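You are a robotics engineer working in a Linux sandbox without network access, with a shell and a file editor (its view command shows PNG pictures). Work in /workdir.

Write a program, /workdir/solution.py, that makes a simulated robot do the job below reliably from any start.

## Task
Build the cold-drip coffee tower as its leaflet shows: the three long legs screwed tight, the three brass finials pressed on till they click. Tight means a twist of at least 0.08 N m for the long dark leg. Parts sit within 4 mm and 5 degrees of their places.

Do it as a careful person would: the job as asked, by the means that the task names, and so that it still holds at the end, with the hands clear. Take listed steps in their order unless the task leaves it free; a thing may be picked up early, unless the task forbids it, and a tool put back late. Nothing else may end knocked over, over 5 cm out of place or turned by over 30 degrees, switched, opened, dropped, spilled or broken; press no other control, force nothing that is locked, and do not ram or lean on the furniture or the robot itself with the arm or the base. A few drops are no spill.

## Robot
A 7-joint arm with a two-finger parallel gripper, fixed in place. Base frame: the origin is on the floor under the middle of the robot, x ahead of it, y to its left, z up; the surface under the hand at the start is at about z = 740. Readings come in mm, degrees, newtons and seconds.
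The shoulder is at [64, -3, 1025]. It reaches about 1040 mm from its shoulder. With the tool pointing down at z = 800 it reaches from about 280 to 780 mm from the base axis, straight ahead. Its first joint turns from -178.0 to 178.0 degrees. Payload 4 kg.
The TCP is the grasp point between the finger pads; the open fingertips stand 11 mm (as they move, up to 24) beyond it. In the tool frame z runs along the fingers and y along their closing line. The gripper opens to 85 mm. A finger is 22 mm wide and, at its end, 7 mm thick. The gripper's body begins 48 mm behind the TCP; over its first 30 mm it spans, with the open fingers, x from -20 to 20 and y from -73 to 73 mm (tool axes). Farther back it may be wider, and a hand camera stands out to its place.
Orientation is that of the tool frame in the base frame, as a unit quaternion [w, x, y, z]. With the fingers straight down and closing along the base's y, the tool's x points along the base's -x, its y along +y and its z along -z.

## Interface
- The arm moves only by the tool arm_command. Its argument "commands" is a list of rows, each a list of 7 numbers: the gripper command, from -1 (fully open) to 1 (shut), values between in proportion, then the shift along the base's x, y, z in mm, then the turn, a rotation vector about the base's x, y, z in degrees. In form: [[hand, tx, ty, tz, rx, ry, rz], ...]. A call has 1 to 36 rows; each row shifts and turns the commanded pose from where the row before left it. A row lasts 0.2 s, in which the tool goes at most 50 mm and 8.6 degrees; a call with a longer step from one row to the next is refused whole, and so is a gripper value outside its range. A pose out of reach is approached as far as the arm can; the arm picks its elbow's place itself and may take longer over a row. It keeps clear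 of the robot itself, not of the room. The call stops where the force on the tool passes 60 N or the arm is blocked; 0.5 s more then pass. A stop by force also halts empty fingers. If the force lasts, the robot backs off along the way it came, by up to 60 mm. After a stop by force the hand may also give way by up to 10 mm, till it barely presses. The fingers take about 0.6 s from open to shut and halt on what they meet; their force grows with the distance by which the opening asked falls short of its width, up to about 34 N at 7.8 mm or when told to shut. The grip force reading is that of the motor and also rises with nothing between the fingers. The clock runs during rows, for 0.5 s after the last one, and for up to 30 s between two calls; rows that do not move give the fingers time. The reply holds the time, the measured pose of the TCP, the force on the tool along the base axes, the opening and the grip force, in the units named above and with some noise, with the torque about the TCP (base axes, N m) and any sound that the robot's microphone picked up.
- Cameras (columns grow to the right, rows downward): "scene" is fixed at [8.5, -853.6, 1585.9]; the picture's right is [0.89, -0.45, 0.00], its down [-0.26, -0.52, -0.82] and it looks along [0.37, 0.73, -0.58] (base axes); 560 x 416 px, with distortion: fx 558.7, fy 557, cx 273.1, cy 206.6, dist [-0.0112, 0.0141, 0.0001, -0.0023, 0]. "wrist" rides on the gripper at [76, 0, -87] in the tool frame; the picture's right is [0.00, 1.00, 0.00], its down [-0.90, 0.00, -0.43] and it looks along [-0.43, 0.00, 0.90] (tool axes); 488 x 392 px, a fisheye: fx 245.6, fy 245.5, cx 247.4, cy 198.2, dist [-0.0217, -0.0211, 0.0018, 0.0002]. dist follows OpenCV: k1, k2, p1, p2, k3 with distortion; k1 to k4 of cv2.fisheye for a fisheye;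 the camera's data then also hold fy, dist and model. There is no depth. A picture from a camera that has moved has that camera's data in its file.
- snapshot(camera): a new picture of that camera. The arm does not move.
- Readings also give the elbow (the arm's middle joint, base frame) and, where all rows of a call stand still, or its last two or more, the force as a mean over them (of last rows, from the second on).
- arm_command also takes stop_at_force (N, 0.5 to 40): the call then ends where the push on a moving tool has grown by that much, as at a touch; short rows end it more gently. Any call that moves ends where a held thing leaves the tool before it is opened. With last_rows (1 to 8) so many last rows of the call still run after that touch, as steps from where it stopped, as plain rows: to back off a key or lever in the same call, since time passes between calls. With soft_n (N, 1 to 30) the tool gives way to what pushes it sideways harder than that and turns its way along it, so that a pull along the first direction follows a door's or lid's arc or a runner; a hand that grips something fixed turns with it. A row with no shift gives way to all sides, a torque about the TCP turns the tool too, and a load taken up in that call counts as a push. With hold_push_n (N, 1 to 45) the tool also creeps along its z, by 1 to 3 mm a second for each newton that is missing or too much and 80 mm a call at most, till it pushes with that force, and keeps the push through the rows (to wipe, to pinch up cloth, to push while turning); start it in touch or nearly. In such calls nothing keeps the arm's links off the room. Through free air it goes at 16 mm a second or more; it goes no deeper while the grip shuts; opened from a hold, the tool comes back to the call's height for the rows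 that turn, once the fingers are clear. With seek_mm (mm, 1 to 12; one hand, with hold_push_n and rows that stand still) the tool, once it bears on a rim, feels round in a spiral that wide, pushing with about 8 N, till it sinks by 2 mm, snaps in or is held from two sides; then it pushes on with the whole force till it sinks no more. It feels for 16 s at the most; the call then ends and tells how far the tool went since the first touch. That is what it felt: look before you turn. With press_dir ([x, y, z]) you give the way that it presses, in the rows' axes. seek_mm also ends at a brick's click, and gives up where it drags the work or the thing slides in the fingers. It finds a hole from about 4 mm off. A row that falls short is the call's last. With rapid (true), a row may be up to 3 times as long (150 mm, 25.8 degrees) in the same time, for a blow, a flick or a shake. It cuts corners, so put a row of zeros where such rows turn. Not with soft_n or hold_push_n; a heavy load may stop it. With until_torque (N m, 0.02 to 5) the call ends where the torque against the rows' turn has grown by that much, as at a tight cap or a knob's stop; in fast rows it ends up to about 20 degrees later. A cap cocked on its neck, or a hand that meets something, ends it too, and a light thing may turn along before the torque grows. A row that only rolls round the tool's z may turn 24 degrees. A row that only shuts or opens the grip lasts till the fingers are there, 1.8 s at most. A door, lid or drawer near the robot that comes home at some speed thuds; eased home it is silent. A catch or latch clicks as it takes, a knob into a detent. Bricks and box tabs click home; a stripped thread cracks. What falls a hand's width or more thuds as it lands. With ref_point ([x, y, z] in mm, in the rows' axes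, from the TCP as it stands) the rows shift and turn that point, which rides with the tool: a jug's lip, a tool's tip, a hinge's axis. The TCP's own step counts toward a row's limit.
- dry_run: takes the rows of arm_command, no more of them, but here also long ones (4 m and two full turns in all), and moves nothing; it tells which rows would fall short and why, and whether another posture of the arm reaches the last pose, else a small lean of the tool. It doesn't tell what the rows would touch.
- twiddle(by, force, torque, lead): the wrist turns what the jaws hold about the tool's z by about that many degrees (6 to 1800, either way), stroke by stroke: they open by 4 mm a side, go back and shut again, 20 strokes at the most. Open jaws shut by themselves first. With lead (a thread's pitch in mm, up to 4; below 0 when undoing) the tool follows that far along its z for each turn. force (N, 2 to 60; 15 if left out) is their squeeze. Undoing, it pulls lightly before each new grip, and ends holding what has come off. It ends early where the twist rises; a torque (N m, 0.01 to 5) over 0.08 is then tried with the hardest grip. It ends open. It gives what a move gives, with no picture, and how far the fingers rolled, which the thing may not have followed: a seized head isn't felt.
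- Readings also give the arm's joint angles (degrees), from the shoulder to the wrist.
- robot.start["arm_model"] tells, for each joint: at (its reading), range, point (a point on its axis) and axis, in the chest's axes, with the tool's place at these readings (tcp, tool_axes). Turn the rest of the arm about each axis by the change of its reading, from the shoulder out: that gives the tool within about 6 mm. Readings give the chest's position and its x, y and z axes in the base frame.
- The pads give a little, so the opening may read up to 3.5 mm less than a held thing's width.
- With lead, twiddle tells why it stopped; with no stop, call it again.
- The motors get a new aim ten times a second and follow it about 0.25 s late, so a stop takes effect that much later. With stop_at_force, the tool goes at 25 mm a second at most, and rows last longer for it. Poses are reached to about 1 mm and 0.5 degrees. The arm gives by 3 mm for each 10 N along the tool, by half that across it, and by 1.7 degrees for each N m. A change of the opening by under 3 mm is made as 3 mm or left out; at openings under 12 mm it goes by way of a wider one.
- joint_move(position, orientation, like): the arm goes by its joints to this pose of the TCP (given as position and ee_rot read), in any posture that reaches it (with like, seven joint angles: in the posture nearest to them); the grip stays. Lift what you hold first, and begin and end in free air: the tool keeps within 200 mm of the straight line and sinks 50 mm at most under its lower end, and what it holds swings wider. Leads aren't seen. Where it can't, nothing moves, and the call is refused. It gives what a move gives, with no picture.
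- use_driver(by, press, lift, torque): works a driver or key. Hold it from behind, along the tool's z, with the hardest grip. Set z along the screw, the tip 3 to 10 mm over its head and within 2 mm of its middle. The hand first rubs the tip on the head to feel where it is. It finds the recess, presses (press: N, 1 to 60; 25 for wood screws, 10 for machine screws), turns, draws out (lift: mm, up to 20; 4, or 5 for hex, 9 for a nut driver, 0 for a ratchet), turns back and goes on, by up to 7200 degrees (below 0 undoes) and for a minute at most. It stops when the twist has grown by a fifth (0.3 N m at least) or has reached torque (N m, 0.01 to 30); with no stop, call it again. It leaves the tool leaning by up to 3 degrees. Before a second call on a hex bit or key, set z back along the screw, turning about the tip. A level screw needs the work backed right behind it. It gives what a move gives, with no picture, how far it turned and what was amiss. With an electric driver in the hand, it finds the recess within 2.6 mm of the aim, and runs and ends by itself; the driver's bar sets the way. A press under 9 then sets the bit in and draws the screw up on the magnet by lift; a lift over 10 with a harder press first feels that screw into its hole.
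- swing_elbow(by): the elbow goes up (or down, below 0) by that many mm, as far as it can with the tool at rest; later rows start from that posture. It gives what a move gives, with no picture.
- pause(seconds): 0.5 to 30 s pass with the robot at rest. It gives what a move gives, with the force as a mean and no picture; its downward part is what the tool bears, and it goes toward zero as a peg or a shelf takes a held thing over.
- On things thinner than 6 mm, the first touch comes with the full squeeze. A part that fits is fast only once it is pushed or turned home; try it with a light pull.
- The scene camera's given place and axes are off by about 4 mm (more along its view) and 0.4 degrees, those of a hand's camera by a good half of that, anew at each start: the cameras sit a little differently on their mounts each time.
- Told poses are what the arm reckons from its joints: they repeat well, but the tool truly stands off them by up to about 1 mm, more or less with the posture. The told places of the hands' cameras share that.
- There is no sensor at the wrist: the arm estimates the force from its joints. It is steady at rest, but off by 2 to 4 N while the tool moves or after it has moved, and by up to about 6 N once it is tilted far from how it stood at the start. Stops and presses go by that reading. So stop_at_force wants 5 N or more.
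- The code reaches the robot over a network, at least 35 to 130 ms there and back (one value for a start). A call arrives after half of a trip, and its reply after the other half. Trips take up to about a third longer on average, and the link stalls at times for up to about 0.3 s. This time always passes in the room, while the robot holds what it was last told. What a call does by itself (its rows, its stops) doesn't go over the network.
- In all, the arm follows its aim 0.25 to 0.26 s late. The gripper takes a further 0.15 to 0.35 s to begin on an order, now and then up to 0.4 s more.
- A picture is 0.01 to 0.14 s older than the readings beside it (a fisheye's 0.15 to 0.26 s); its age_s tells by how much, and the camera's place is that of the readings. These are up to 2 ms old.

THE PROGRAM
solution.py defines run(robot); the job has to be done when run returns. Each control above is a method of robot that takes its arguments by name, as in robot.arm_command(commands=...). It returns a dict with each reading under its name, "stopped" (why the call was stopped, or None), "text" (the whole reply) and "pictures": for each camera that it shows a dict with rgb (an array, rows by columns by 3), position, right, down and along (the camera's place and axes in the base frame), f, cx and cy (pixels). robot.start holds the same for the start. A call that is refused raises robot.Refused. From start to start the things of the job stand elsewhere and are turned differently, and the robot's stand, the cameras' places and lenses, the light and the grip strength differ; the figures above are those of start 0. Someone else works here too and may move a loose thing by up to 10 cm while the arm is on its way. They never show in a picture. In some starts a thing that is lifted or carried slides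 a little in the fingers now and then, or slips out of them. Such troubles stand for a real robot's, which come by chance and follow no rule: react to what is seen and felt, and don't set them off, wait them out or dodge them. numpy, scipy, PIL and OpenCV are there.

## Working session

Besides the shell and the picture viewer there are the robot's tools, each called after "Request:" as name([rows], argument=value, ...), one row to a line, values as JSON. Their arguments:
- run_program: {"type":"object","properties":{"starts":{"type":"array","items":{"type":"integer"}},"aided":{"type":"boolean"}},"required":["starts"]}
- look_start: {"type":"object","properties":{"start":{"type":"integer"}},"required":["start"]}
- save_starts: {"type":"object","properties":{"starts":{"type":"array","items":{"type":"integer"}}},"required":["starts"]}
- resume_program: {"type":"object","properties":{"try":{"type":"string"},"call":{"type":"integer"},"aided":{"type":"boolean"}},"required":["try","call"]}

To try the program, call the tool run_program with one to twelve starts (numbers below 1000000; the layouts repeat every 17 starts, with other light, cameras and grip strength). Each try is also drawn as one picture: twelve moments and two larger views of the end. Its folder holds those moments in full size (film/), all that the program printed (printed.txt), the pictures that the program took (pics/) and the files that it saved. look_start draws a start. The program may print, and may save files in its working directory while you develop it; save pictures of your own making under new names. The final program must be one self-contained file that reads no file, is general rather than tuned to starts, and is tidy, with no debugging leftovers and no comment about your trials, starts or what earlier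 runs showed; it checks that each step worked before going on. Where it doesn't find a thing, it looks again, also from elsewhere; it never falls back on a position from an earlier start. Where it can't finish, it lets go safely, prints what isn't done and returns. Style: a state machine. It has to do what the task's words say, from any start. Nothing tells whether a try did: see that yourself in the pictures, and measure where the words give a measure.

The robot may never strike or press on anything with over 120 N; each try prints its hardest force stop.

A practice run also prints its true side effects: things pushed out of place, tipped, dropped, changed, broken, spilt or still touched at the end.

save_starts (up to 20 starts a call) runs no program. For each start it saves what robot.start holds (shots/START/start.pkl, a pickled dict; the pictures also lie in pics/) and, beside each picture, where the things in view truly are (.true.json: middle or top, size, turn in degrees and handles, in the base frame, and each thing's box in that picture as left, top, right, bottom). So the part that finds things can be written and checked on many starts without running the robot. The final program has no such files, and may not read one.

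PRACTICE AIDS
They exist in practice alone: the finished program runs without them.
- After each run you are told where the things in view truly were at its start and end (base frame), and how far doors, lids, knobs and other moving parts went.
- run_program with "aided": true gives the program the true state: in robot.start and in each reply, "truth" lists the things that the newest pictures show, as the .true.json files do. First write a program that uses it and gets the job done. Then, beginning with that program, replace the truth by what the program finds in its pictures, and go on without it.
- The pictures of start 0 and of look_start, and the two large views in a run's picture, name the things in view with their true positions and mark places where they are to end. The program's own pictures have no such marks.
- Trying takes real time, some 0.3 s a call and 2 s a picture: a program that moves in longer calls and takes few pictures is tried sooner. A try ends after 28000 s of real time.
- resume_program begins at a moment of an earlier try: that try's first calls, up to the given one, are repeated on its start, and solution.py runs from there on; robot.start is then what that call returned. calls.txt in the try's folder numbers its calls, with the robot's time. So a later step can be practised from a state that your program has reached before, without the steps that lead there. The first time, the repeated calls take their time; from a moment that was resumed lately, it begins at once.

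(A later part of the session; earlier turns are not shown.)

```bash
cd /workdir; cat src/g_job.py
```

```text
# ---------------------------------------------------------------- the job

SWEEP = [(330, a) for a in (-65, -35, -5, 25, 55)] + [(560, a) for a in (55, 31, 7, -17, -41, -65)]
THREAD = 4.0
PECKS = [np.zeros(3), *(1.3 * heading(np.arange(0, 360, 60))), *(2.6 * heading(np.arange(30, 360, 60)))]
PATIENCE = 12


def aloft(distance, azimuth):
    """A pose high over the table."""
    return Pose(SHOULDER + heading(azimuth) * distance, pointing_down(azimuth, 10)).at_height(1130)


class Job:
    """The state machine: each state is a method that returns the next one."""

    def __init__(self, robot):
        self.robot, self.arm, self.scene = robot, Arm(robot), Scene()
        self.table_colour, self.mount_error = np.array([140.0, 170.0, 155.0]), None
        self.views, self.checked, self.cleared = [], [], []
        self.part = self.plan = self.shelf = self.stroke = None
        self.hold = self.held_width = self.origin = None
        self.felt_home = False
        self.troubles = self.attempts = 0

    def run(self):
        state = self.survey
        while state:
            try:
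                state = state()
            except (Trouble, self.robot.Refused) as trouble:
                print(f"trouble with part {len(self.scene.built) + 1}: {trouble}")
                self.troubles += 1
                state = self.recover if self.troubles <= PATIENCE else self.give_up

    # ---- moving and looking

    def in_the_way(self):
        return self.scene.things(but=[self.part] if self.hold else [])

    def body(self):
        opening = max(self.arm.opening, 8)
        return laden(self.part, self.hold, opening) if self.hold else skin_of(hand_solids(opening))

    def way_to(self, goal):
        return route(self.arm.pose, goal, self.body(), self.in_the_way(), CARRYING if self.hold else EMPTY_HANDED)

    def travel(self, goal):
        poses = self.way_to(goal)
        if poses is None:
            raise Trouble("there is no free way for the hand")
        self.arm.follow(poses)

    def picture(self):
        self.arm.rest()
        view = View(self.robot.snapshot(camera="wrist")["pictures"]["wrist"], self.table_colour)
        self.table_colour = view.table_colour
        if self.mount_error is not None:
            view.mount(self.mount_error)
        view.hide(self.arm.pose, hand_solids(self.arm.opening))
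        return view

    def look_at(self, point, distance, turned=0.0, through=(), leaning=0.0):
        """A picture of a point from about that distance, with the hand turned about so far off its azimuth."""
        sight = np.array([-np.sin(np.radians(20)), 0, np.cos(np.radians(20))])
        poses, costs = [], []
        for farther, roll, lean in product((0, 60, 130, 220), range(-150, 151, 15), (0, 12, 25, 40, 55, -15)):
            axes = pointing_down(bearing(point - SHOULDER) + roll, lean)
            poses.append(Pose(point - axes @ (sight * (distance + farther) + CAMERA), axes))
            costs.append(farther / 40 + abs(roll - turned) / 15 + abs(lean - leaning) / 12)
        body, things = self.body(), self.in_the_way()
        around = point + 14 * heading(np.arange(0, 360, 60))
        for hidden, k in product((0, 3, 6), np.argsort(costs)):
            pose = poses[k]
            if (slack(pose.p, pose.R) > 6 and blocked(around, pose(CAMERA), self.scene.things(through)).sum() <= hidden
                    and pose_costs([pose], body, things)[0] < 4 and self.way_to(pose)):
                self.travel(pose)
                return self.picture()
        raise Trouble("there is no place to look from")

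    # ---- the part in the hand

    def goal(self):
        """The pose that the part is being taken to."""
        return (self.shelf or self.scene.seat()) @ self.plan.rest

    def entry(self):
        return 0.0 if self.shelf else self.scene.step.entry

    def tool_at_goal(self, above):
        return (self.goal() @ self.hold.inverse()).moved(above * UP)

    def height_over_goal(self):
        return self.arm.pose(self.hold.p)[2] - self.goal().p[2]

    def start_of_seat(self):
        """How far over its seat the part comes to rest by itself."""
        return THREAD if self.scene.step.kind is LEG else 0.0

    def in_seat(self):
        return self.part.kind is self.scene.step.kind and np.linalg.norm(self.part.pose.p - self.scene.seat().p) < 10

    def holds(self):
        return bool(self.hold) and abs(self.arm.opening - self.held_width) < 1.8

    def confirm_hold(self):
        if not self.holds():
            raise Trouble(f"the {self.part.kind.name} has slipped out of the fingers")
        self.part.pose = self.arm.pose @ self.hold

    def fit_hold(self, view, spread, searches):
        """Fits the held part's outline; `spread` is across the pads, toward them and up."""
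        pivot = standing(*self.part.pose(self.plan.grip.middle), bearing(self.arm.pose.R[:, 1]) - 90)
        return self.scene.fit([view], [self.part], spread, searches, pivot)

    def inspect_hold(self):
        """Takes a picture of the part in the fingers, and follows it where it has plainly swung or slid sideways."""
        view, part = self.picture(), self.part
        self.confirm_hold()
        straight, swung = (self.fit_hold(view, spread, (18, 12, 7, 4, 2, 2)) for spread in ((0, 0, 8, 0, 0, 0), (1, 0, 8, 0, 4, 1)))
        if swung.reaches(0.65) and swung.met > 1.3 * straight.met:
            middle = part.pose(self.plan.grip.middle)
            part.pose = (swung.change @ part.pose).moved((middle - swung.change(middle)) * UP)
            self.hold = self.arm.pose.inverse() @ part.pose
        return view.without([part, Thing(part.kind, part.pose.moved(-SLIDE * UP))])

    def lower(self, aside):
        """Takes the part that far to the side of its seat and lowers it till it touches; tells at what height."""
        near = self.entry() + 3
        self.arm.settle(self.tool_at_goal(max(self.height_over_goal(), near)).moved(aside), self.hold.p)
        if not self.arm.feel((near - self.height_over_goal()) * UP):
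            self.arm.settle(self.tool_at_goal(near).moved(aside), self.hold.p)
            self.arm.feel(-(near + 6 - self.start_of_seat()) * UP)
        self.confirm_hold()
        return self.height_over_goal()

    def lift_off(self):
        """Lifts the part over the rim of its seat, even if it has slid far down in the fingers."""
        self.arm.rise(self.entry() + 4 - np.clip(self.height_over_goal() - 30, 0, self.entry()), 4.0)

    def goes_home(self, aside):
        if self.lower(aside) > self.start_of_seat() + 2:
            self.arm.press(10)
            self.confirm_hold()
        if abs(self.height_over_goal() - self.start_of_seat()) <= (ASKEW if self.plan.grip.tilt else 2.5):
            return True
        self.arm.ease_off()
        self.lift_off()
        return False

    def find_shelf(self):
        """A free spot to which the part in the hand can be taken, or else the place that it came from."""
        for spot in self.scene.free_spots(self.part):
            shelves = [spot @ standing(0, 0, 0, spin) for spin in ALL_ROUND]
            tools = [shelf @ self.plan.rest @ self.hold.inverse() for shelf in shelves]
            costs = pose_costs(tools, skin_of(hand_solids(self.arm.opening + 10)), self.in_the_way(), HEADROOM)
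            if costs.min() < 100 and self.way_to(tools[costs.argmin()].moved(HEADROOM * UP)):
                return shelves[costs.argmin()]
        return self.origin @ self.plan.rest.inverse()

    def clear_part(self):
        """Raises the fingers till they are over the part."""
        self.arm.rise(max(self.part.skin[:, 2].max() + 12 - self.arm.pose(self.body())[:, 2].min(), 10))

    # ---- states

    def survey(self):
        """Sweeps the camera over the table and finds the tower and the parts."""
        if self.scene.base:
            self.travel(aloft(330, bearing(self.arm.pose.p - SHOULDER)))
        self.arm.grip(WIDE_OPEN)
        self.arm.unfold(aloft(*SWEEP[0]).moved(20 * UP))
        self.views = []
        for place in SWEEP:
            self.arm.follow([aloft(*place)], 45)
            self.views.append(self.picture())
        if self.mount_error is None:
            likeness, pose = Chart(self.views, (520, 0), 680, 4.0).find(BASE)[0]
            if likeness < 0.4:
                raise Trouble("the base is not to be seen")
            self.scene.base = Thing(BASE, pose)
        elif not self.scene.follow_tower(self.views) and not self.scene.find_tower(self.views):
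            raise Trouble("the tower is not to be seen")
        self.scene.find_others(self.views)
        if self.mount_error is None:
            return self.calibrate
        self.scene.take_stock(self.views)
        self.scene.note_bare_table()
        return self.choose

    def calibrate(self):
        """Looks at the base from several sides, to learn how the camera sits on the hand."""
        scene = self.scene
        self.arm.raise_elbow()
        scene.find_missing(self.views)
        views = [self.look_at(scene.base.pose((5, 0, 30)), distance, turned, [scene.base])
                 for distance, turned in ((300, -105), (210, -75), (190, -15), (290, 15), (210, 60), (250, 105))]
        result = match(views, [scene.base], scene.things(but=[scene.base]), scene.base.pose, (10, 10, 0, 0, 0, 5),
                       (14, 9, 5, 3, 2, 2), (3, 3, 3, 0.5, 0.5, 0.5))
        if not result.reaches(0.6):
            raise Trouble("the base is not where it was")
        scene.base.pose, self.mount_error = result.change @ scene.base.pose, result.mount
        self.views += views
        for view in self.views:
            view.mount(self.mount_error)
        scene.loose = []
        scene.find_others(self.views)
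        scene.find_missing(self.views)
        scene.note_bare_table()
        scene.first_views = [view.without(scene.loose) for view in self.views]
        return self.choose

    def choose(self):
        """Picks out the next part, or first one that the growing tower would box in."""
        scene = self.scene
        if len(scene.built) == len(STEPS):
            return self.finish
        kind = scene.step.kind
        for thing in scene.loose:
            if thing.kind is not kind and thing not in self.checked:
                self.checked.append(thing)
                if not thing.upright or boxed_in(scene, thing):
                    self.part = thing
                    return self.prepare
        candidates = [thing for thing in scene.loose if thing.kind is kind]
        if candidates:
            if self.part not in candidates:
                self.part = min(candidates, key=lambda thing: np.linalg.norm(thing.pose.p - scene.seat().p))
            return self.prepare
        if self.felt_home and self.troubles > 2:
            self.part = Thing(kind, scene.seat())
            scene.loose.append(self.part)
            return self.accept
        self.part, scene.ghosts = None, []
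        scene.upset.setdefault(kind, scene.seat().p)
        raise Trouble(f"no {kind.name} is to be seen")

    def examine(self):
        """Has a close look at the part; tells whether it is there."""
        scene, part = self.scene, self.part
        if part.kind in scene.upset and not self.in_seat():
            views = [self.look_at(part.middle, 170 + part.kind.height / 2, turned, [part], -15) for turned in (-105, 0, 105)]
            return scene.identify(views, part) > (0.27 if part.kind in (BEAKER, TANK, CYLINDER, FILTER) else 0.36)
        return scene.refine([self.look_at(part.middle, 230 + part.kind.height / 2, through=[part])], part)

    def prepare(self):
        """Plans how to take the part to its seat, or else to a better place on the table."""
        scene, part = self.scene, self.part
        self.attempts += 1
        if self.attempts > PATIENCE + 4:
            return self.give_up
        self.arm.raise_elbow()
        self.arm.grip(WIDE_OPEN)
        if not self.examine():
            scene.rule_out(part)
            raise Trouble(f"the {part.kind.name} is not where it was")
        self.shelf = self.plan = None
        if part.kind is scene.step.kind and (part.upright or part.kind is VALVE):
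            self.plan = plan_to_seat(scene, part)
        if self.plan is None:
            self.shelf, self.plan = plan_to_table(scene, part)
        return self.grasp if self.plan else self.make_room

    def make_room(self):
        """Pushes a part that the hand cannot grip into the open, or else first moves aside what stands nearest to it."""
        scene, part = self.scene, self.part
        self.stroke = plan_push(scene, part)
        if self.stroke:
            return self.push
        distances = {thing: thing.beside(part.skin).min() for thing in scene.loose if thing not in (part, *self.cleared)}
        for thing in sorted(distances, key=distances.get):
            self.shelf, self.plan = plan_to_table(scene, thing) if distances[thing] < 110 else (None, None)
            if self.plan:
                self.part = thing
                self.cleared.append(thing)
                return self.grasp
        raise Trouble(f"the hand cannot get at the {part.kind.name}")

    def push(self):
        """Pushes the part along with the shut fingers."""
        start, shift = self.stroke
        rise = (self.part.skin[:, 2].max() + 12 - start(skin_of(hand_solids(0)))[:, 2].min()) * UP
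        self.arm.grip(0)
        self.travel(start.moved(rise))
        self.arm.settle(start.moved(rise))
        if self.arm.feel(-rise, 9.0, 4.0) or self.arm.feel(shift, 9.0, 4.0):
            self.scene.barred.append(start)
        self.part.pose = self.part.pose.moved((self.arm.pose.p - start.p) * (1, 1, 0))
        self.scene.lose(self.part)
        self.arm.follow([self.arm.pose.moved(-4 * unit(shift))])
        self.arm.rise(rise[2] + 20)
        return self.search

    def grasp(self):
        """Hovers over the part, looks closely, goes down and grips it."""
        part, grip = self.part, self.plan.grip
        rise = hover(part, grip)
        self.arm.grip(grip.width + grip.play)
        self.travel((part.pose @ self.plan.tool).moved(rise))
        result = self.scene.fit([self.picture()], [part], (4, 4, 0, 0, 0, 2), (8, 5, 3, 2))
        if result.reaches():
            part.pose = result.change @ part.pose
        elif result.shown >= 20:
            self.scene.rule_out(part)
            raise Trouble(f"the {part.kind.name} is not where it was")
        target = part.pose @ self.plan.tool
        self.arm.settle(target.moved(rise))
        if self.arm.feel(target.p - self.arm.pose.p, 9.0, 4.0):
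            self.scene.barred.append(target)
            raise Trouble(f"the fingers met something on their way to the {part.kind.name}")
        self.arm.settle(target, (0, 0, fingertips(grip.width)))
        self.arm.grip(grip.width - 5)
        self.arm.rest(1)
        if abs(self.arm.opening - grip.width + 0.3) > 2.5:
            raise Trouble(f"the fingers did not close on the {part.kind.name}")
        hold = self.arm.pose.inverse() @ part.pose
        self.hold, self.held_width = hold.moved((0, -hold(grip.middle)[1], 0)), self.arm.opening
        if part.kind in (LEG, FINIAL) and self.in_seat():
            return self.release
        self.felt_home, self.origin = False, part.pose
        self.confirm_hold()
        result = self.fit_hold(self.picture(), (1.5, 0.3, 0, 0, 0, 2), (6, 4, 2, 2))
        if result.reaches(0.65):
            self.hold = self.arm.pose.inverse() @ result.change @ part.pose
        return self.carry

    def carry(self):
        """Lifts the part, takes it over its seat and measures both."""
        self.arm.rise(20, 4.0)
        if self.part.kind is PLATE and not self.shelf:
            aside = -165 * unit(self.scene.base.pose.R @ np.multiply(self.plan.grip.middle, (1, 1, 0)))
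            lookouts = [self.tool_at_goal(self.entry() + above).moved(aside) for above in range(70, 20, -10)]
            for lookout in [pose for pose in lookouts if slack(pose.p, pose.R) > 4 and self.way_to(pose)][:1]:
                self.travel(lookout)
                self.find_seat(self.inspect_hold())
        self.travel(self.tool_at_goal(self.entry() + HEADROOM))
        view = self.inspect_hold()
        if self.shelf:
            return self.put_down
        if self.part.kind is not PLATE:
            self.find_seat(view)
        return self.seat

    def find_seat(self, view):
        if not self.scene.follow_tower([view]):
            raise Trouble("the tower is not where it was")

    def put_down(self):
        self.arm.settle(self.tool_at_goal(HEADROOM), self.hold.p)
        self.arm.feel(-(HEADROOM + 8) * UP)
        self.confirm_hold()
        return self.release

    def seat(self):
        """Lowers the part into its seat by feel."""
        self.arm.heard = ""
        return self.release if self.goes_home(PECKS[0]) else self.probe

    def probe(self):
        """Sets the part on the rim of its seat, to feel how far it has slid down in the fingers."""
        slide = self.lower(6.5 * self.arm.pose.R[:, 1] * (1, 1, 0)) - self.entry()
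        self.arm.ease_off()
        if not -4 < slide < 32:
            raise Trouble("the seat is not to be felt where it should be")
        self.hold = self.hold.moved(-slide * UP @ self.arm.pose.R)
        self.arm.rise(3, 4.0)
        self.inspect_hold()
        return self.peck

    def peck(self):
        """Tries the seat again, and then a little to each side."""
        if any(self.goes_home(aside) for aside in PECKS):
            return self.release
        raise Trouble(f"the {self.part.kind.name} does not go into its seat")

    def release(self):
        part = self.part
        self.arm.ease_off()
        part.pose, self.hold = self.arm.pose @ self.hold, None
        self.arm.grip(self.plan.grip.width + 10)
        if self.shelf:
            self.clear_part()
            part.pose = self.goal()
            return self.search if self.troubles > 1 else self.choose
        self.felt_home = part.kind not in (LEG, FINIAL)
        return {LEG: self.screw, FINIAL: self.snap_on}.get(part.kind, self.check)

    def screw(self):
        """Turns the leg down its stud till the twist rises, then nips it up till it slips in the hardest grip."""
        seat, grip = self.scene.seat(), GRIPS[LEG][0]
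        start = Pose(seat.p) @ grip.tool(bearing(seat.p - SHOULDER) + 60, 0)
        turned = 0.0
        for _ in range(6):
            above = start.moved(max(THREAD - turned / 360, 0) * UP)
            self.arm.follow([above])
            self.arm.settle(above)
            rolled, tight = self.arm.twiddle(520, 0.14)
            turned += rolled
            if self.arm.opening < 10:
                raise Trouble("the leg is not between the fingers")
            if tight and (turned > 1300 or rolled < 20):
                break
        else:
            raise Trouble("the leg does not come tight")
        self.arm.grip(0)
        self.arm.send([(0, 0, 0, 0, 0, -4)] * 6 + [np.zeros(6)] * 2)
        self.arm.grip(grip.width + 10)
        self.part.pose, self.felt_home = seat, True
        return self.check

    def snap_on(self):
        """Presses the finial with the shut fingertips, harder and harder, till it clicks."""
        self.clear_part()
        self.arm.grip(0)
        top = self.scene.seat()((0, 0, FINIAL.height + 7))
        leans = [(yaw, lean) for lean in (0, 6, -6, 12, -12) for yaw in range(0, 360, 15)]
        poses = [Pose(top, pointing_down(*way)) @ Pose((0, 0, -fingertips(0))) for way in leans]
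        costs = pose_costs(poses, self.body(), self.scene.things(but=[self.part]), 10)
        above = poses[np.argmin(costs + [abs(lean) / 3 + abs(wrap(yaw - self.arm.pose.yaw)) / 90 for yaw, lean in leans])]
        self.travel(above.moved(10 * UP))
        self.arm.settle(above, (0, 0, fingertips(0)))
        self.arm.feel(-12 * UP)
        for _ in range(32):
            if "snap" in self.arm.heard or self.arm.force[2] > 53:
                break
            self.arm.send([(0, 0, -2, 0, 0, 0), np.zeros(6)])
        self.arm.send([(0, 0, 10, 0, 0, 0)] * 4)
        if "snap" not in self.arm.heard:
            raise Trouble("the finial has not clicked")
        self.felt_home = True
        return self.check

    def check(self):
        """Looks from two sides whether the part sits where it belongs."""
        scene, part = self.scene, self.part
        self.clear_part()
        self.arm.grip(WIDE_OPEN)
        views = [self.look_at(part.pose((0, 0, part.kind.height)), 180, turned, [part]) for turned in (-45, 45)]
        scene.follow_tower(views, (12, 7, 4, 2))
        seat = scene.seat()
        part.pose = seat
        if not scene.refine(views, part, (2, 2, 0.5, 2, 2, 2), (5, 3, 2, 2), share=0.38):
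            raise Trouble(f"the {part.kind.name} is not to be seen in its place")
        off = np.linalg.norm((part.middle - seat((0, 0, part.kind.height / 2))) * (1, 1, 0.8))
        if off > 3.5 or part.pose.tilt > 4:
            raise Trouble(f"the {part.kind.name} sits {off:.0f} mm and {part.pose.tilt:.0f} degrees off its place")
        part.pose = standing(*part.middle[:2], seat.p[2], seat.yaw)
        return self.accept

    def accept(self):
        self.scene.loose.remove(self.part)
        self.scene.built.append(self.part)
        self.scene.barred, self.cleared, self.part, self.felt_home = [], [], None, False
        self.troubles = self.attempts = 0
        return self.choose

    def recover(self):
        """Gets clear, then tries again with what is still in the hand, or looks for what is not."""
        scene, part = self.scene, self.part
        self.arm.rest()
        if self.holds():
            if self.troubles > 1 and part.kind is not VALVE and not self.shelf:
                self.shelf = self.find_shelf()
            self.arm.rise(self.entry() + 10)
            return self.carry
        if self.hold:
            part.pose, self.hold = self.arm.pose @ self.hold, None
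            if not self.shelf and np.linalg.norm((part.pose.p - scene.seat().p)[:2]) < 10:
                part.pose = scene.seat().moved(self.start_of_seat() * UP)
            else:
                part.pose = standing(*part.middle[:2], TABLE)
                scene.lose(part)
        if part:
            scene.upset.setdefault(part.kind, part.middle)
        self.arm.grip(self.arm.opening + 8)
        self.arm.rise(50)
        return self.search if part else self.survey

    def search(self):
        """Looks round the place where the part was last seen, and over the whole table if it is not there."""
        self.arm.grip(WIDE_OPEN)
        self.views = [self.look_at(self.part.middle, 330, turned, [self.part]) for turned in (-75, 0, 75)]
        self.scene.take_stock(self.views)
        return self.survey if self.troubles > 1 or self.scene.lacks(self.part.kind) else self.choose

    def give_up(self):
        """Puts down what is in the hand, gets clear and tells what is missing."""
        with suppress(Trouble, self.robot.Refused):
            if self.holds():
                self.shelf = self.find_shelf()
                self.travel(self.tool_at_goal(HEADROOM))
        with suppress(Trouble, self.robot.Refused):
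            if self.holds():
                self.arm.feel(-(self.arm.pose.p[2] - TABLE) * UP, pace=4.0)
            self.arm.grip(self.arm.opening + 12)
            self.arm.rise(100)
        print("not done:", ", ".join(step.kind.name for step in STEPS[len(self.scene.built):]))
        return None

    def finish(self):
        self.travel(aloft(330, bearing(self.arm.pose.p - SHOULDER)))
        print("the tower is built")
        return None


def run(robot):
    Job(robot).run()
```

```bash
cd /workdir; cat dev/hook.py dev/drop2_tail.py dev/build.sh dev/lab.py dev/replay.py; ls runs | tail -12
```

```text
# ======== development only
import pickle, time, traceback, builtins
_log=open('log.txt','w')
def dbg(*a):
    builtins.print(*a,file=_log,flush=True)
def print(*a):
    dbg('>>',*a)
np.set_printoptions(precision=1,suppress=True,linewidth=200)
class Rec:
    def __init__(s,r): s.r=r; s.start=r.start; s.Refused=r.Refused; s.n=0; s.f=open('rec.pkl','wb'); s.truth={}; s.keep(r.start,'start',{})
    def keep(s,o,name,k):
        pickle.dump((name,k,{a:b for a,b in o.items()}),s.f); s.f.flush()
        if o.get('truth'): s.truth=o['truth']
    def __getattr__(s,name):
        def call(**k):
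            o=getattr(s.r,name)(**k); s.n+=1; s.keep(o,name,k)
            if name!='snapshot' and (o.get('stopped') or o.get('heard') or 'hold_push_n' in k or name=='twiddle'):
                ex=[l for l in o['text'].split('\n') if l.split(':')[0] not in ('t','position','ee_rot','wrist_force','ft_torque','opening','finger_force','joint angles','elbow','chest position','chest axes') and not l.startswith('joints allow')]
                dbg(f'    #{s.n}',name,{a:b for a,b in k.items() if a not in('commands','press_dir')},o['position'],'F',o['wrist_force'],'o',o['opening'],str(ex).replace('the force on the tool changed by as much as was asked','touch').split('; the commanded pose')[0][:200], np.round(o['joint angles']) if name=='twiddle' else '')
            return o
        return call
TN={'long leg':'long dark leg','short post':'short black post','filter disc':'stalked filter disc','blue lid':'blue tank lid'}
def true_of(job,t):
    c=t.pose((0,0,t.kind.height/2)) if t.kind is not PLATE else t.pose((11.7,0,4))
    T=job.robot.truth; T=T['things'] if isinstance(T,dict) and 'things' in T else T
    L=[x for x in T if x['name']==TN.get(t.kind.name,t.kind.name)]
    if not L: return ''
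    x=min(L,key=lambda x:np.linalg.norm(x['centre']-c)); return f"true-est {x['centre']-c} z {x['foot_top_z']} tilt {x['tilt']}"
def _state(name):
    f=getattr(Job,name)
    def g(self):
        dbg(f'#{self.robot.n} t={self.arm.reading["t"]:.0f} [{len(self.scene.built)}] {name}',self.part.kind.name if self.part else '',self.arm.pose.p, 'j',np.round(self.arm.reading['joint angles']).astype(int) if name in('carry','seat') else '')
        r=f(self)
        if name=='check' and self.part: dbg('   ',true_of(self,self.part))
        if name in('calibrate','survey','search'): dbg('    loose',len(self.scene.loose),'missing',[k.name for k in set(s.kind for s in STEPS) if sum(t.kind is k for t in self.scene.things())<sum(s.kind is k for s in STEPS)],[t.kind.name for t in self.scene.others])
        return r
    setattr(Job,name,g)
for _n in [n for n in 'survey calibrate prepare grasp carry seat screw snap_on check recover give_up finish search release probe peck put_down accept make_room push'.split() if hasattr(Job,n)]: _state(_n)
_match=match; _quiet=[0]
def match(views,things,others,pivot,spread,*a,**k):
    r=_match(views,things,others,pivot,spread,*a,**k); d=pivot.inverse()@r.change@pivot
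    if not _quiet[0]: dbg('    match',things[-1].kind.name[:12],len(things),'v',len(views),d.p,turn_vector(d.R),f'{r.met}/{r.shown}',*( [np.array2string(r.mount,precision=2)] if r.mount.any() else []),'->',(r.change@things[-1].pose).p)
    return r
def _hush(f):
    def g(self,*a,**k):
        q=_quiet[0]; _quiet[0]=1
        try: return f(self,*a,**k)
        finally: _quiet[0]=q
    return g
Scene.take_stock=_hush(Scene.take_stock); Scene.find_missing=_hush(Scene.find_missing); Scene.find_others=_hush(Scene.find_others)
_plan=make_plan
def make_plan(scene,part,seat,*a,**k):
    t=time.time(); r=_plan(scene,part,seat,*a,**k)
    if r: T=part.pose@r.tool; E=seat@r.rest@r.tool; dbg(f'    plan grip {r.grip.middle} yaw {T.yaw:.0f} lean {np.degrees(np.arcsin(T.R[2,0])):.0f} -> {seat.p} tilt {r.rest.tilt:.0f} yaw {E.yaw:.0f} lean {np.degrees(np.arcsin(E.R[2,0])):.0f} {time.time()-t:.1f}s')
    else: dbg('    plan none')
    return r
_ident=Scene.identify
def identify(self,views,part):
    q=_quiet[0]; _quiet[0]=1; t=time.time(); m=part.middle
    try: r=_ident(self,views,part)
    finally: _quiet[0]=q
    dbg(f'    identify {part.kind.name} from {m} score {r:.2f} middle {part.middle} tilt {part.pose.tilt:.0f} heading {bearing(part.pose.R[:,2]):.0f} {time.time()-t:.1f}s',true_of(JOB[0],part) if JOB else '')
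    return r
Scene.identify=identify
JOB=[]
def run(robot):
    job=Job(robot if type(robot).__name__=='Replay' else Rec(robot)); t=time.time(); JOB.append(job)
    try: job.run()
    except Exception: dbg(traceback.format_exc()); raise
    import resource; dbg('real',time.time()-t,'calls',job.robot.n,'MB',resource.getrusage(resource.RUSAGE_SELF).ru_maxrss//1000)
_send=Arm.send
def send(self,steps,**o):
    r=_send(self,steps,**o)
    if len(steps)==2 and steps[0][2]==-2: dbg('      push',self.pose.p[2].round(1),self.force,self.heard)
    return r
Arm.send=send


# ---- full build with some parts let fall on their way
import random
_carry=Job.carry
def carry(s):
    if not hasattr(s,'todo'):
        s.rng=random.Random(int(np.asarray(s.robot.start['pictures']['wrist']['rgb']).sum().item()))
        s.todo={s.rng.choice([0,1,2]),s.rng.choice([3,4,5,6,7]),s.rng.choice([7,8,9,10,11]),s.rng.choice([12,13,14]),s.rng.choice([15,16,17])}
        dbg('TODO',sorted(s.todo))
    k=len(s.scene.built)
    if k not in s.todo or s.shelf: return _carry(s)
    s.todo.remove(k); s.arm.rise(20,4.0)
    poses=s.way_to(s.tool_at_goal(s.entry()+HEADROOM))
    steps=s.arm.steps_to(poses[:max(3,int(len(poses)*s.rng.uniform(.15,.9)))],30.)
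    rows=[[float(np.clip(1-2*s.arm.asked/85,-1,1)),*map(float,x)] for x in steps][:72]
    a=float(np.clip(1-2*(s.arm.asked+(25 if s.part.kind is not PLATE else 18))/85,-1,1))
    for r in rows[-2:]: r[0]=a
    rows+=[[a,0,0,0,0,0,0]]*4
    while rows:
        n=len(rows)-36 if len(rows)>36 else 36
        s.arm.note(s.robot.arm_command(commands=rows[:min(n,36)])); rows=rows[min(n,36):]
    s.arm.asked=s.arm.opening
    dbg('DROP',k,s.part.kind.name,'from',(s.arm.pose@s.hold).p,s.arm.heard); s.arm.heard=''
    raise Trouble('dropped')
Job.carry=carry
#!/bin/bash
cd /workdir; cat src/[a-z]_*.py > dev/sol.py
if [ "$1" == final ]; then cp dev/sol.py solution.py; else cat dev/sol.py dev/${1:-hook}.py > solution.py 2>/dev/null; fi
"""offline helpers: pictures of a run with their context"""
import re,sys,time,glob,os
import numpy as np, cv2
from sol import *
from replay import records
from common import save
np.set_printoptions(precision=2,suppress=True,linewidth=200)
NAMES={'walnut plate':PLATE,'long dark leg':LEG,'short black post':POST,'brass finial':FINIAL,'red banded beaker':BEAKER,'blue banded tank':TANK,'green flanged cylinder':CYLINDER,'stalked filter disc':FILTER,'valve pin':VALVE,'red funnel lid':RED_LID,'blue tank lid':BLUE_LID}
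def find_run(run):
    return os.path.basename(glob.glob(f'/workdir/runs/{run}*')[0]) if not os.path.exists(f'/workdir/runs/{run}') else run
def load(run,want=None):
    run=find_run(run); log=open(f'/workdir/runs/{run}/log.txt').read()
    m=re.findall(r'\d+/\d+ \[([^\]]*)\] ->',log); mount=np.array(m[-1].split(),float) if m else np.zeros(6)
    states=[(int(a),int(b),c,d.strip()) for a,b,c,d in re.findall(r'^#(\d+) t=\d+ \[(\d+)\] (\w+) ([a-z ]*)',log,re.M)]
    out={}; tc=np.array([140,170,155.]); last=None
    for n,(name,k,o) in enumerate(records(run)):
        if name!='snapshot':
            if 'position' in o: last=o
            continue
        if k.get('camera')!='wrist': continue
        st=[s for s in states if s[0]<n][-1]
        if want and not want(n,*st[1:]): continue
        v=View(o['pictures']['wrist'],tc); tc=v.table_colour; v.mount(mount)
        w,x,y,z=last['ee_rot']; v.tool=Pose(last['position'],Rotation.from_quat([x,y,z,w]).as_matrix()); v.opening=last['opening']
        v.hide(v.tool,hand_solids(v.opening)); v.n=n; v.step,v.state,v.part=st[1:]; v.truth=o.get('truth'); v.run=run; v.mnt=mount
        out[n]=v
    return out
def true_things(v,kind=None):
    T=v.truth['things'] if isinstance(v.truth,dict) else v.truth
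    return [Thing(NAMES[t['name']],standing(*t['centre'][:2],t['foot_top_z'][0],t['yaw'])) for t in T if t['name'] in NAMES and (kind is None or NAMES[t['name']] is kind)]
def overlay(v,things,half=60,sc=4,centre=None,dots=True):
    rgb=(v.picture['rgb']*(0.75+0.25*v.open[...,None])).astype(np.uint8)
    im=cv2.resize(rgb,None,fx=sc,fy=sc,interpolation=cv2.INTER_CUBIC); al=[]
    for t in things:
        for o in t.kind.outlines:
            P=t.pose(o.edge(t.pose.inverse()(v.camera.p))[0])
            for u in (v.project(P)+.5)*sc-.5:
                if dots: cv2.circle(im,(int(round(u[0])),int(round(u[1]))),1,(255,0,255),-1)
                al.append(u)
    m=(np.min(al,0)+np.max(al,0))/2 if centre is None else np.array(centre)*sc
    im=cv2.getRectSubPix(im,(int(2*half*sc),int(2*half*sc)),(float(int(m[0])),float(int(m[1]))))
    cv2.putText(im,f'{getattr(v,"run","")[9:]}#{getattr(v,"n","")}',(3,14),0,0.5,(255,255,0),1); return im
def sheet(ims,cols,name='/workdir/tmp/a.png'):
    ims=list(ims)
    while len(ims)%cols: ims.append(ims[0]*0)
    save(name,np.vstack([np.hstack(ims[i:i+cols]) for i in range(0,len(ims),cols)]))
def fitdims(groups,params,searches=(6,4,3,2,2),zs=0.01,verbose=True,others=None):
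    """groups: [(views, thing)], params: [(object, attr)] or lists of them"""
    params=[p if isinstance(p,list) else [p] for p in params]
    def bump(p,d):
        for o,a in p:
            if callable(o): o(d)
            else: setattr(o,a,getattr(o,a)+d)
    for p in params: bump(p,.0137)
    N=len(params); M=N+4*len(groups)+1; sw=0.0
    for search in searches:
        A=[];b=[];shown=0;tag=[]
        for g,(views,t) in enumerate(groups):
            for v in views:
                for oi,o in enumerate(t.kind.outlines):
                    eye=t.pose.inverse()(v.camera.p); P,al,out=o.edge(eye)
                    if not len(P): continue
                    W=t.pose(P); u=v.project(W); nr=unit(v.project(t.pose(P+.1*al))-u)[:,::-1]*(1,-1); nr*=np.sign(((v.project(t.pose(P+.1*out))-u)*nr).sum(1))[:,None]
                    vis=sample(v.open,u[None])[0]>.99
                    if others: vis&=~blocked(t.pose(P+out),v.camera.p,others(v,t))
                    off,f=find_edges(v,u,nr,o.colour,search); J=np.zeros((len(P),M)); ok=True
                    for i,p in enumerate(params):
                        bump(p,.002); Q=o.edge(eye)[0]; bump(p,-.002)
                        if len(Q)!=len(P): ok=False; break
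                        J[:,i]=((v.project(t.pose(Q))-u)*nr).sum(1)/.002
                    if not ok: continue
                    for i in range(3): J[:,N+4*g+i]=((v.project(W+.01*np.eye(3)[i])-u)*nr).sum(1)/.01
                    J[:,N+4*g+3]=((v.project(t.pose(P@turn(UP*.01).T))-u)*nr).sum(1)/.01*bool(t.kind.turns)
                    J[:,-1]=not isinstance(o,Band); k=vis&f&(np.abs(J).max(1)<50)
                    A.append(J[k]); b.append((off-J[:,-1]*sw)[k]); shown+=vis.sum(); tag+=[oi]*k.sum()
        A=np.vstack(A);b=np.concatenate(b);x=np.zeros(M); pri=np.r_[np.full(N,3.),np.tile([5,5,zs,3],len(groups)),.3]**-2.
        for sc in np.linspace(search/2,.6,6):
            Wt=A.T/(1+((b-A@x)/sc)**2); H=Wt@A+np.diag(pri); x=np.linalg.solve(H,Wt@b-np.r_[np.zeros(M-1),sw/.09])
        for p,d in zip(params,x): bump(p,d)
        for g,(_,t) in enumerate(groups): t.pose=Pose(t.pose.p+x[N+4*g:N+4*g+3],turn(UP*x[N+4*g+3])@t.pose.R)
        sw+=x[-1]
    r=b-A@x; sd=np.sqrt(np.diag(np.linalg.inv(H))); tag=np.array(tag)
    if verbose:
        print(groups[0][1].kind.name,f'met {(np.abs(r)<1).sum()}/{shown} swell {sw:.2f}',' '.join(f'{type(p[0][0]).__name__}.{p[0][1]}={p[0][0](0) if callable(p[0][0]) else getattr(*p[0]):.2f}±{s:.2f}' for p,s in zip(params,sd)),'per outline',[f'{(np.abs(r[tag==i])<1).sum()}/{(tag==i).sum()}' for i in np.unique(tag)])
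def sets(pattern='*'):
    import pickle
    for f in sorted(glob.glob(f'/workdir/tmp/set_{pattern}.pkl')):
        L=pickle.load(open(f,'rb'))
        for v in L: v.open=v.open.astype(np.float32)
        yield os.path.basename(f)[4:-4],L
KN={k.name:k for k in list(globals().values()) if isinstance(k,Kind)}
def raw(v): return v.truth['things'] if isinstance(v.truth,dict) else v.truth
def true_middle(v,kind,near):
    L=[t for t in raw(v) if NAMES.get(t['name']) is kind]
    if not L: return None
    t=min(L,key=lambda t:np.linalg.norm(np.array(t['centre'])-near))
    return t if np.linalg.norm(np.array(t['centre'])-near)<90 else None
def as_thing(t):
    kind=NAMES[t['name']]; p=standing(*t['centre'][:2],(t['foot_top_z'][0]+t['foot_top_z'][1]-kind.height)/2,t['yaw'])
    if kind is PLATE: p=p@standing(0,0,0,90)@standing(-11.6,0,0)
    return Thing(kind,p)
import sys,pickle,os
class Refused(Exception): pass
class End(BaseException): pass
def records(run):
    with open(f'/workdir/runs/{run}/rec.pkl','rb') as f:
        while True:
            try: yield pickle.load(f)
            except EOFError: return
class Replay:
    Refused=Refused
    def __init__(s,run): s.it=records(run); s.start=next(s.it)[2]; s.n=0; s.truth={}
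    def __getattr__(s,name):
        def call(**k):
            try: n,kk,o=next(s.it)
            except StopIteration: raise End('end')
            if n!=name: raise End(f'diverged at {s.n}: {name} vs {n}')
            s.n+=1; return o
        return call
021_start13
021_start4
021_start9
022_start0
023_start14
023_start8
024_start0
024_start1
024_start4
024_start5
024_start8
024_start9
```

```bash
cd /workdir; for s in 9 8 4 5 1 0; do echo "=== $s"; grep -n '^>>\|DROP\|TODO' runs/024_start$s/log.txt | cut -c1-170; done
```

```text
=== 9
15:TODO [0, 6, 10, 13, 16]
33:DROP 0 long leg from [723.6  86.3 793.6] 
34:>> trouble with part 1: dropped
135:>> trouble with part 4: the red banded beaker is not where it was
247:DROP 6 green flanged cylinder from [625.1 213.  918.6] 
248:>> trouble with part 7: dropped
388:>> trouble with part 10: the seat is not to be felt where it should be
400:>> trouble with part 10: the seat is not to be felt where it should be
450:DROP 10 short post from [636.8 124.7 935.6] 
451:>> trouble with part 11: dropped
469:>> trouble with part 11: the arm was stopped on its way: stopped in row 36: the held thing left the tool; the commanded pose is now the measured one
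535:>> trouble with part 12: the walnut plate is not where it was
544:>> trouble with part 12: the walnut plate is not where it was
557:>> trouble with part 12: the walnut plate is not where it was
573:>> trouble with part 12: the walnut plate is not where it was
589:>> trouble with part 12: the walnut plate is not where it was
605:>> trouble with part 12: the walnut plate is not where it was
621:>> trouble with part 12: the walnut plate is not where it was
637:>> trouble with part 12: the walnut plate is not where it was
653:>> trouble with part 12: the walnut plate is not where it was
669:>> trouble with part 12: the walnut plate is not where it was
685:>> trouble with part 12: the walnut plate is not where it was
701:>> trouble with part 12: the walnut plate is not where it was
717:>> trouble with part 12: the walnut plate is not where it was
719:>> not done: walnut plate, brass finial, brass finial, brass finial, blue banded tank, blue lid, valve pin
=== 8
15:TODO [1, 5, 7, 12, 16]
47:DROP 1 long leg from [ 521.7 -260.2  871.1] thud
48:>> trouble with part 2: dropped
216:DROP 5 walnut plate from [773.7 -45.1 795.6] 
217:>> trouble with part 6: dropped
226:>> trouble with part 6: the walnut plate is not where it was
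239:>> trouble with part 6: the walnut plate is not where it was
252:>> trouble with part 6: the walnut plate is not where it was
265:>> trouble with part 6: the walnut plate is not where it was
278:>> trouble with part 6: the walnut plate is not where it was
291:>> trouble with part 6: the walnut plate is not where it was
304:>> trouble with part 6: the walnut plate is not where it was
317:>> trouble with part 6: the walnut plate is not where it was
330:>> trouble with part 6: the walnut plate is not where it was
343:>> trouble with part 6: the walnut plate is not where it was
356:>> trouble with part 6: the walnut plate is not where it was
369:>> trouble with part 6: the walnut plate is not where it was
371:>> not done: walnut plate, green flanged cylinder, filter disc, short post, short post, short post, walnut plate, brass finial, brass finial, brass finial, blue bande
=== 4
15:TODO [0, 4, 11, 14, 16]
16:DROP 0 long leg from [537.6  83.8 798.4] 
17:>> trouble with part 1: dropped
162:DROP 4 red funnel lid from [483.7  63.6 890.2] 
163:>> trouble with part 5: dropped
196:>> trouble with part 5: the arm was stopped on its way: stopped in row 8: the held thing left the tool; the commanded pose is now the measured one
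402:DROP 11 walnut plate from [ 470.2  317.9 1021.4] thud
403:>> trouble with part 12: dropped
412:>> trouble with part 12: the walnut plate is not where it was
425:>> trouble with part 12: the walnut plate is not where it was
438:>> trouble with part 12: the walnut plate is not where it was
451:>> trouble with part 12: the walnut plate is not where it was
464:>> trouble with part 12: the walnut plate is not where it was
477:>> trouble with part 12: the walnut plate is not where it was
490:>> trouble with part 12: the walnut plate is not where it was
503:>> trouble with part 12: the walnut plate is not where it was
516:>> trouble with part 12: the walnut plate is not where it was
529:>> trouble with part 12: the walnut plate is not where it was
542:>> trouble with part 12: the walnut plate is not where it was
555:>> trouble with part 12: the walnut plate is not where it was
557:>> not done: walnut plate, brass finial, brass finial, brass finial, blue banded tank, blue lid, valve pin
=== 5
15:TODO [0, 4, 11, 13, 16]
16:DROP 0 long leg from [589.7 123.5 793.3] 
17:>> trouble with part 1: dropped
122:>> trouble with part 4: the arm was stopped on its way: stopped in row 5: the held thing left the tool; the commanded pose is now the measured one
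314:DROP 4 red funnel lid from [419.2 148.9 896.1] thud
315:>> trouble with part 5: dropped
516:DROP 11 walnut plate from [ 510.   260.4 1021.7] 
517:>> trouble with part 12: dropped
537:>> trouble with part 12: no walnut plate is to be seen
546:>> trouble with part 12: no walnut plate is to be seen
555:>> trouble with part 12: no walnut plate is to be seen
564:>> trouble with part 12: no walnut plate is to be seen
573:>> trouble with part 12: no walnut plate is to be seen
582:>> trouble with part 12: no walnut plate is to be seen
591:>> trouble with part 12: no walnut plate is to be seen
600:>> trouble with part 12: no walnut plate is to be seen
609:>> trouble with part 12: no walnut plate is to be seen
618:>> trouble with part 12: no walnut plate is to be seen
627:>> trouble with part 12: no walnut plate is to be seen
636:>> trouble with part 12: no walnut plate is to be seen
638:>> not done: walnut plate, brass finial, brass finial, brass finial, blue banded tank, blue lid, valve pin
=== 1
15:TODO [0, 7, 11, 14, 15]
16:DROP 0 long leg from [628.4 -19.4 798. ] 
17:>> trouble with part 1: dropped
107:>> trouble with part 2: the long leg is not where it was
332:DROP 7 filter disc from [433.5 -60.6 888.7] thud
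333:>> trouble with part 8: dropped
356:>> trouble with part 8: the filter disc is not where it was
386:>> trouble with part 8: the filter disc is not where it was
416:>> trouble with part 8: the filter disc is not where it was
432:>> trouble with part 8: the filter disc is not where it was
445:>> trouble with part 8: the filter disc is not where it was
458:>> trouble with part 8: the filter disc is not where it was
471:>> trouble with part 8: the filter disc is not where it was
484:>> trouble with part 8: the filter disc is not where it was
497:>> trouble with part 8: the filter disc is not where it was
510:>> trouble with part 8: the filter disc is not where it was
523:>> trouble with part 8: the filter disc is not where it was
536:>> trouble with part 8: the filter disc is not where it was
538:>> not done: filter disc, short post, short post, short post, walnut plate, brass finial, brass finial, brass finial, blue banded tank, blue lid, valve pin
=== 0
15:TODO [0, 7, 11, 12, 16]
16:DROP 0 long leg from [614.6  65.2 786.1] 
17:>> trouble with part 1: dropped
56:>> trouble with part 1: the long leg is not where it was
288:DROP 7 filter disc from [590.2 120.6 918.2] thud
289:>> trouble with part 8: dropped
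409:DROP 11 walnut plate from [ 459.1  302.1 1022.4] thud
410:>> trouble with part 12: dropped
455:DROP 12 brass finial from [ 473.3  161.7 1011. ] 
456:>> trouble with part 13: dropped
465:>> trouble with part 13: the brass finial is not where it was
547:>> trouble with part 15: the brass finial is not where it was
556:>> trouble with part 15: the brass finial is not where it was
569:>> trouble with part 15: the brass finial is not where it was
582:>> trouble with part 15: the brass finial is not where it was
595:>> trouble with part 15: the brass finial is not where it was
608:>> trouble with part 15: the brass finial is not where it was
621:>> trouble with part 15: the brass finial is not where it was
634:>> trouble with part 15: the brass finial is not where it was
647:>> trouble with part 15: the brass finial is not where it was
660:>> trouble with part 15: the brass finial is not where it was
673:>> trouble with part 15: the brass finial is not where it was
686:>> trouble with part 15: the brass finial is not where it was
699:>> trouble with part 15: the brass finial is not where it was
701:>> not done: brass finial, blue banded tank, blue lid, valve pin
```

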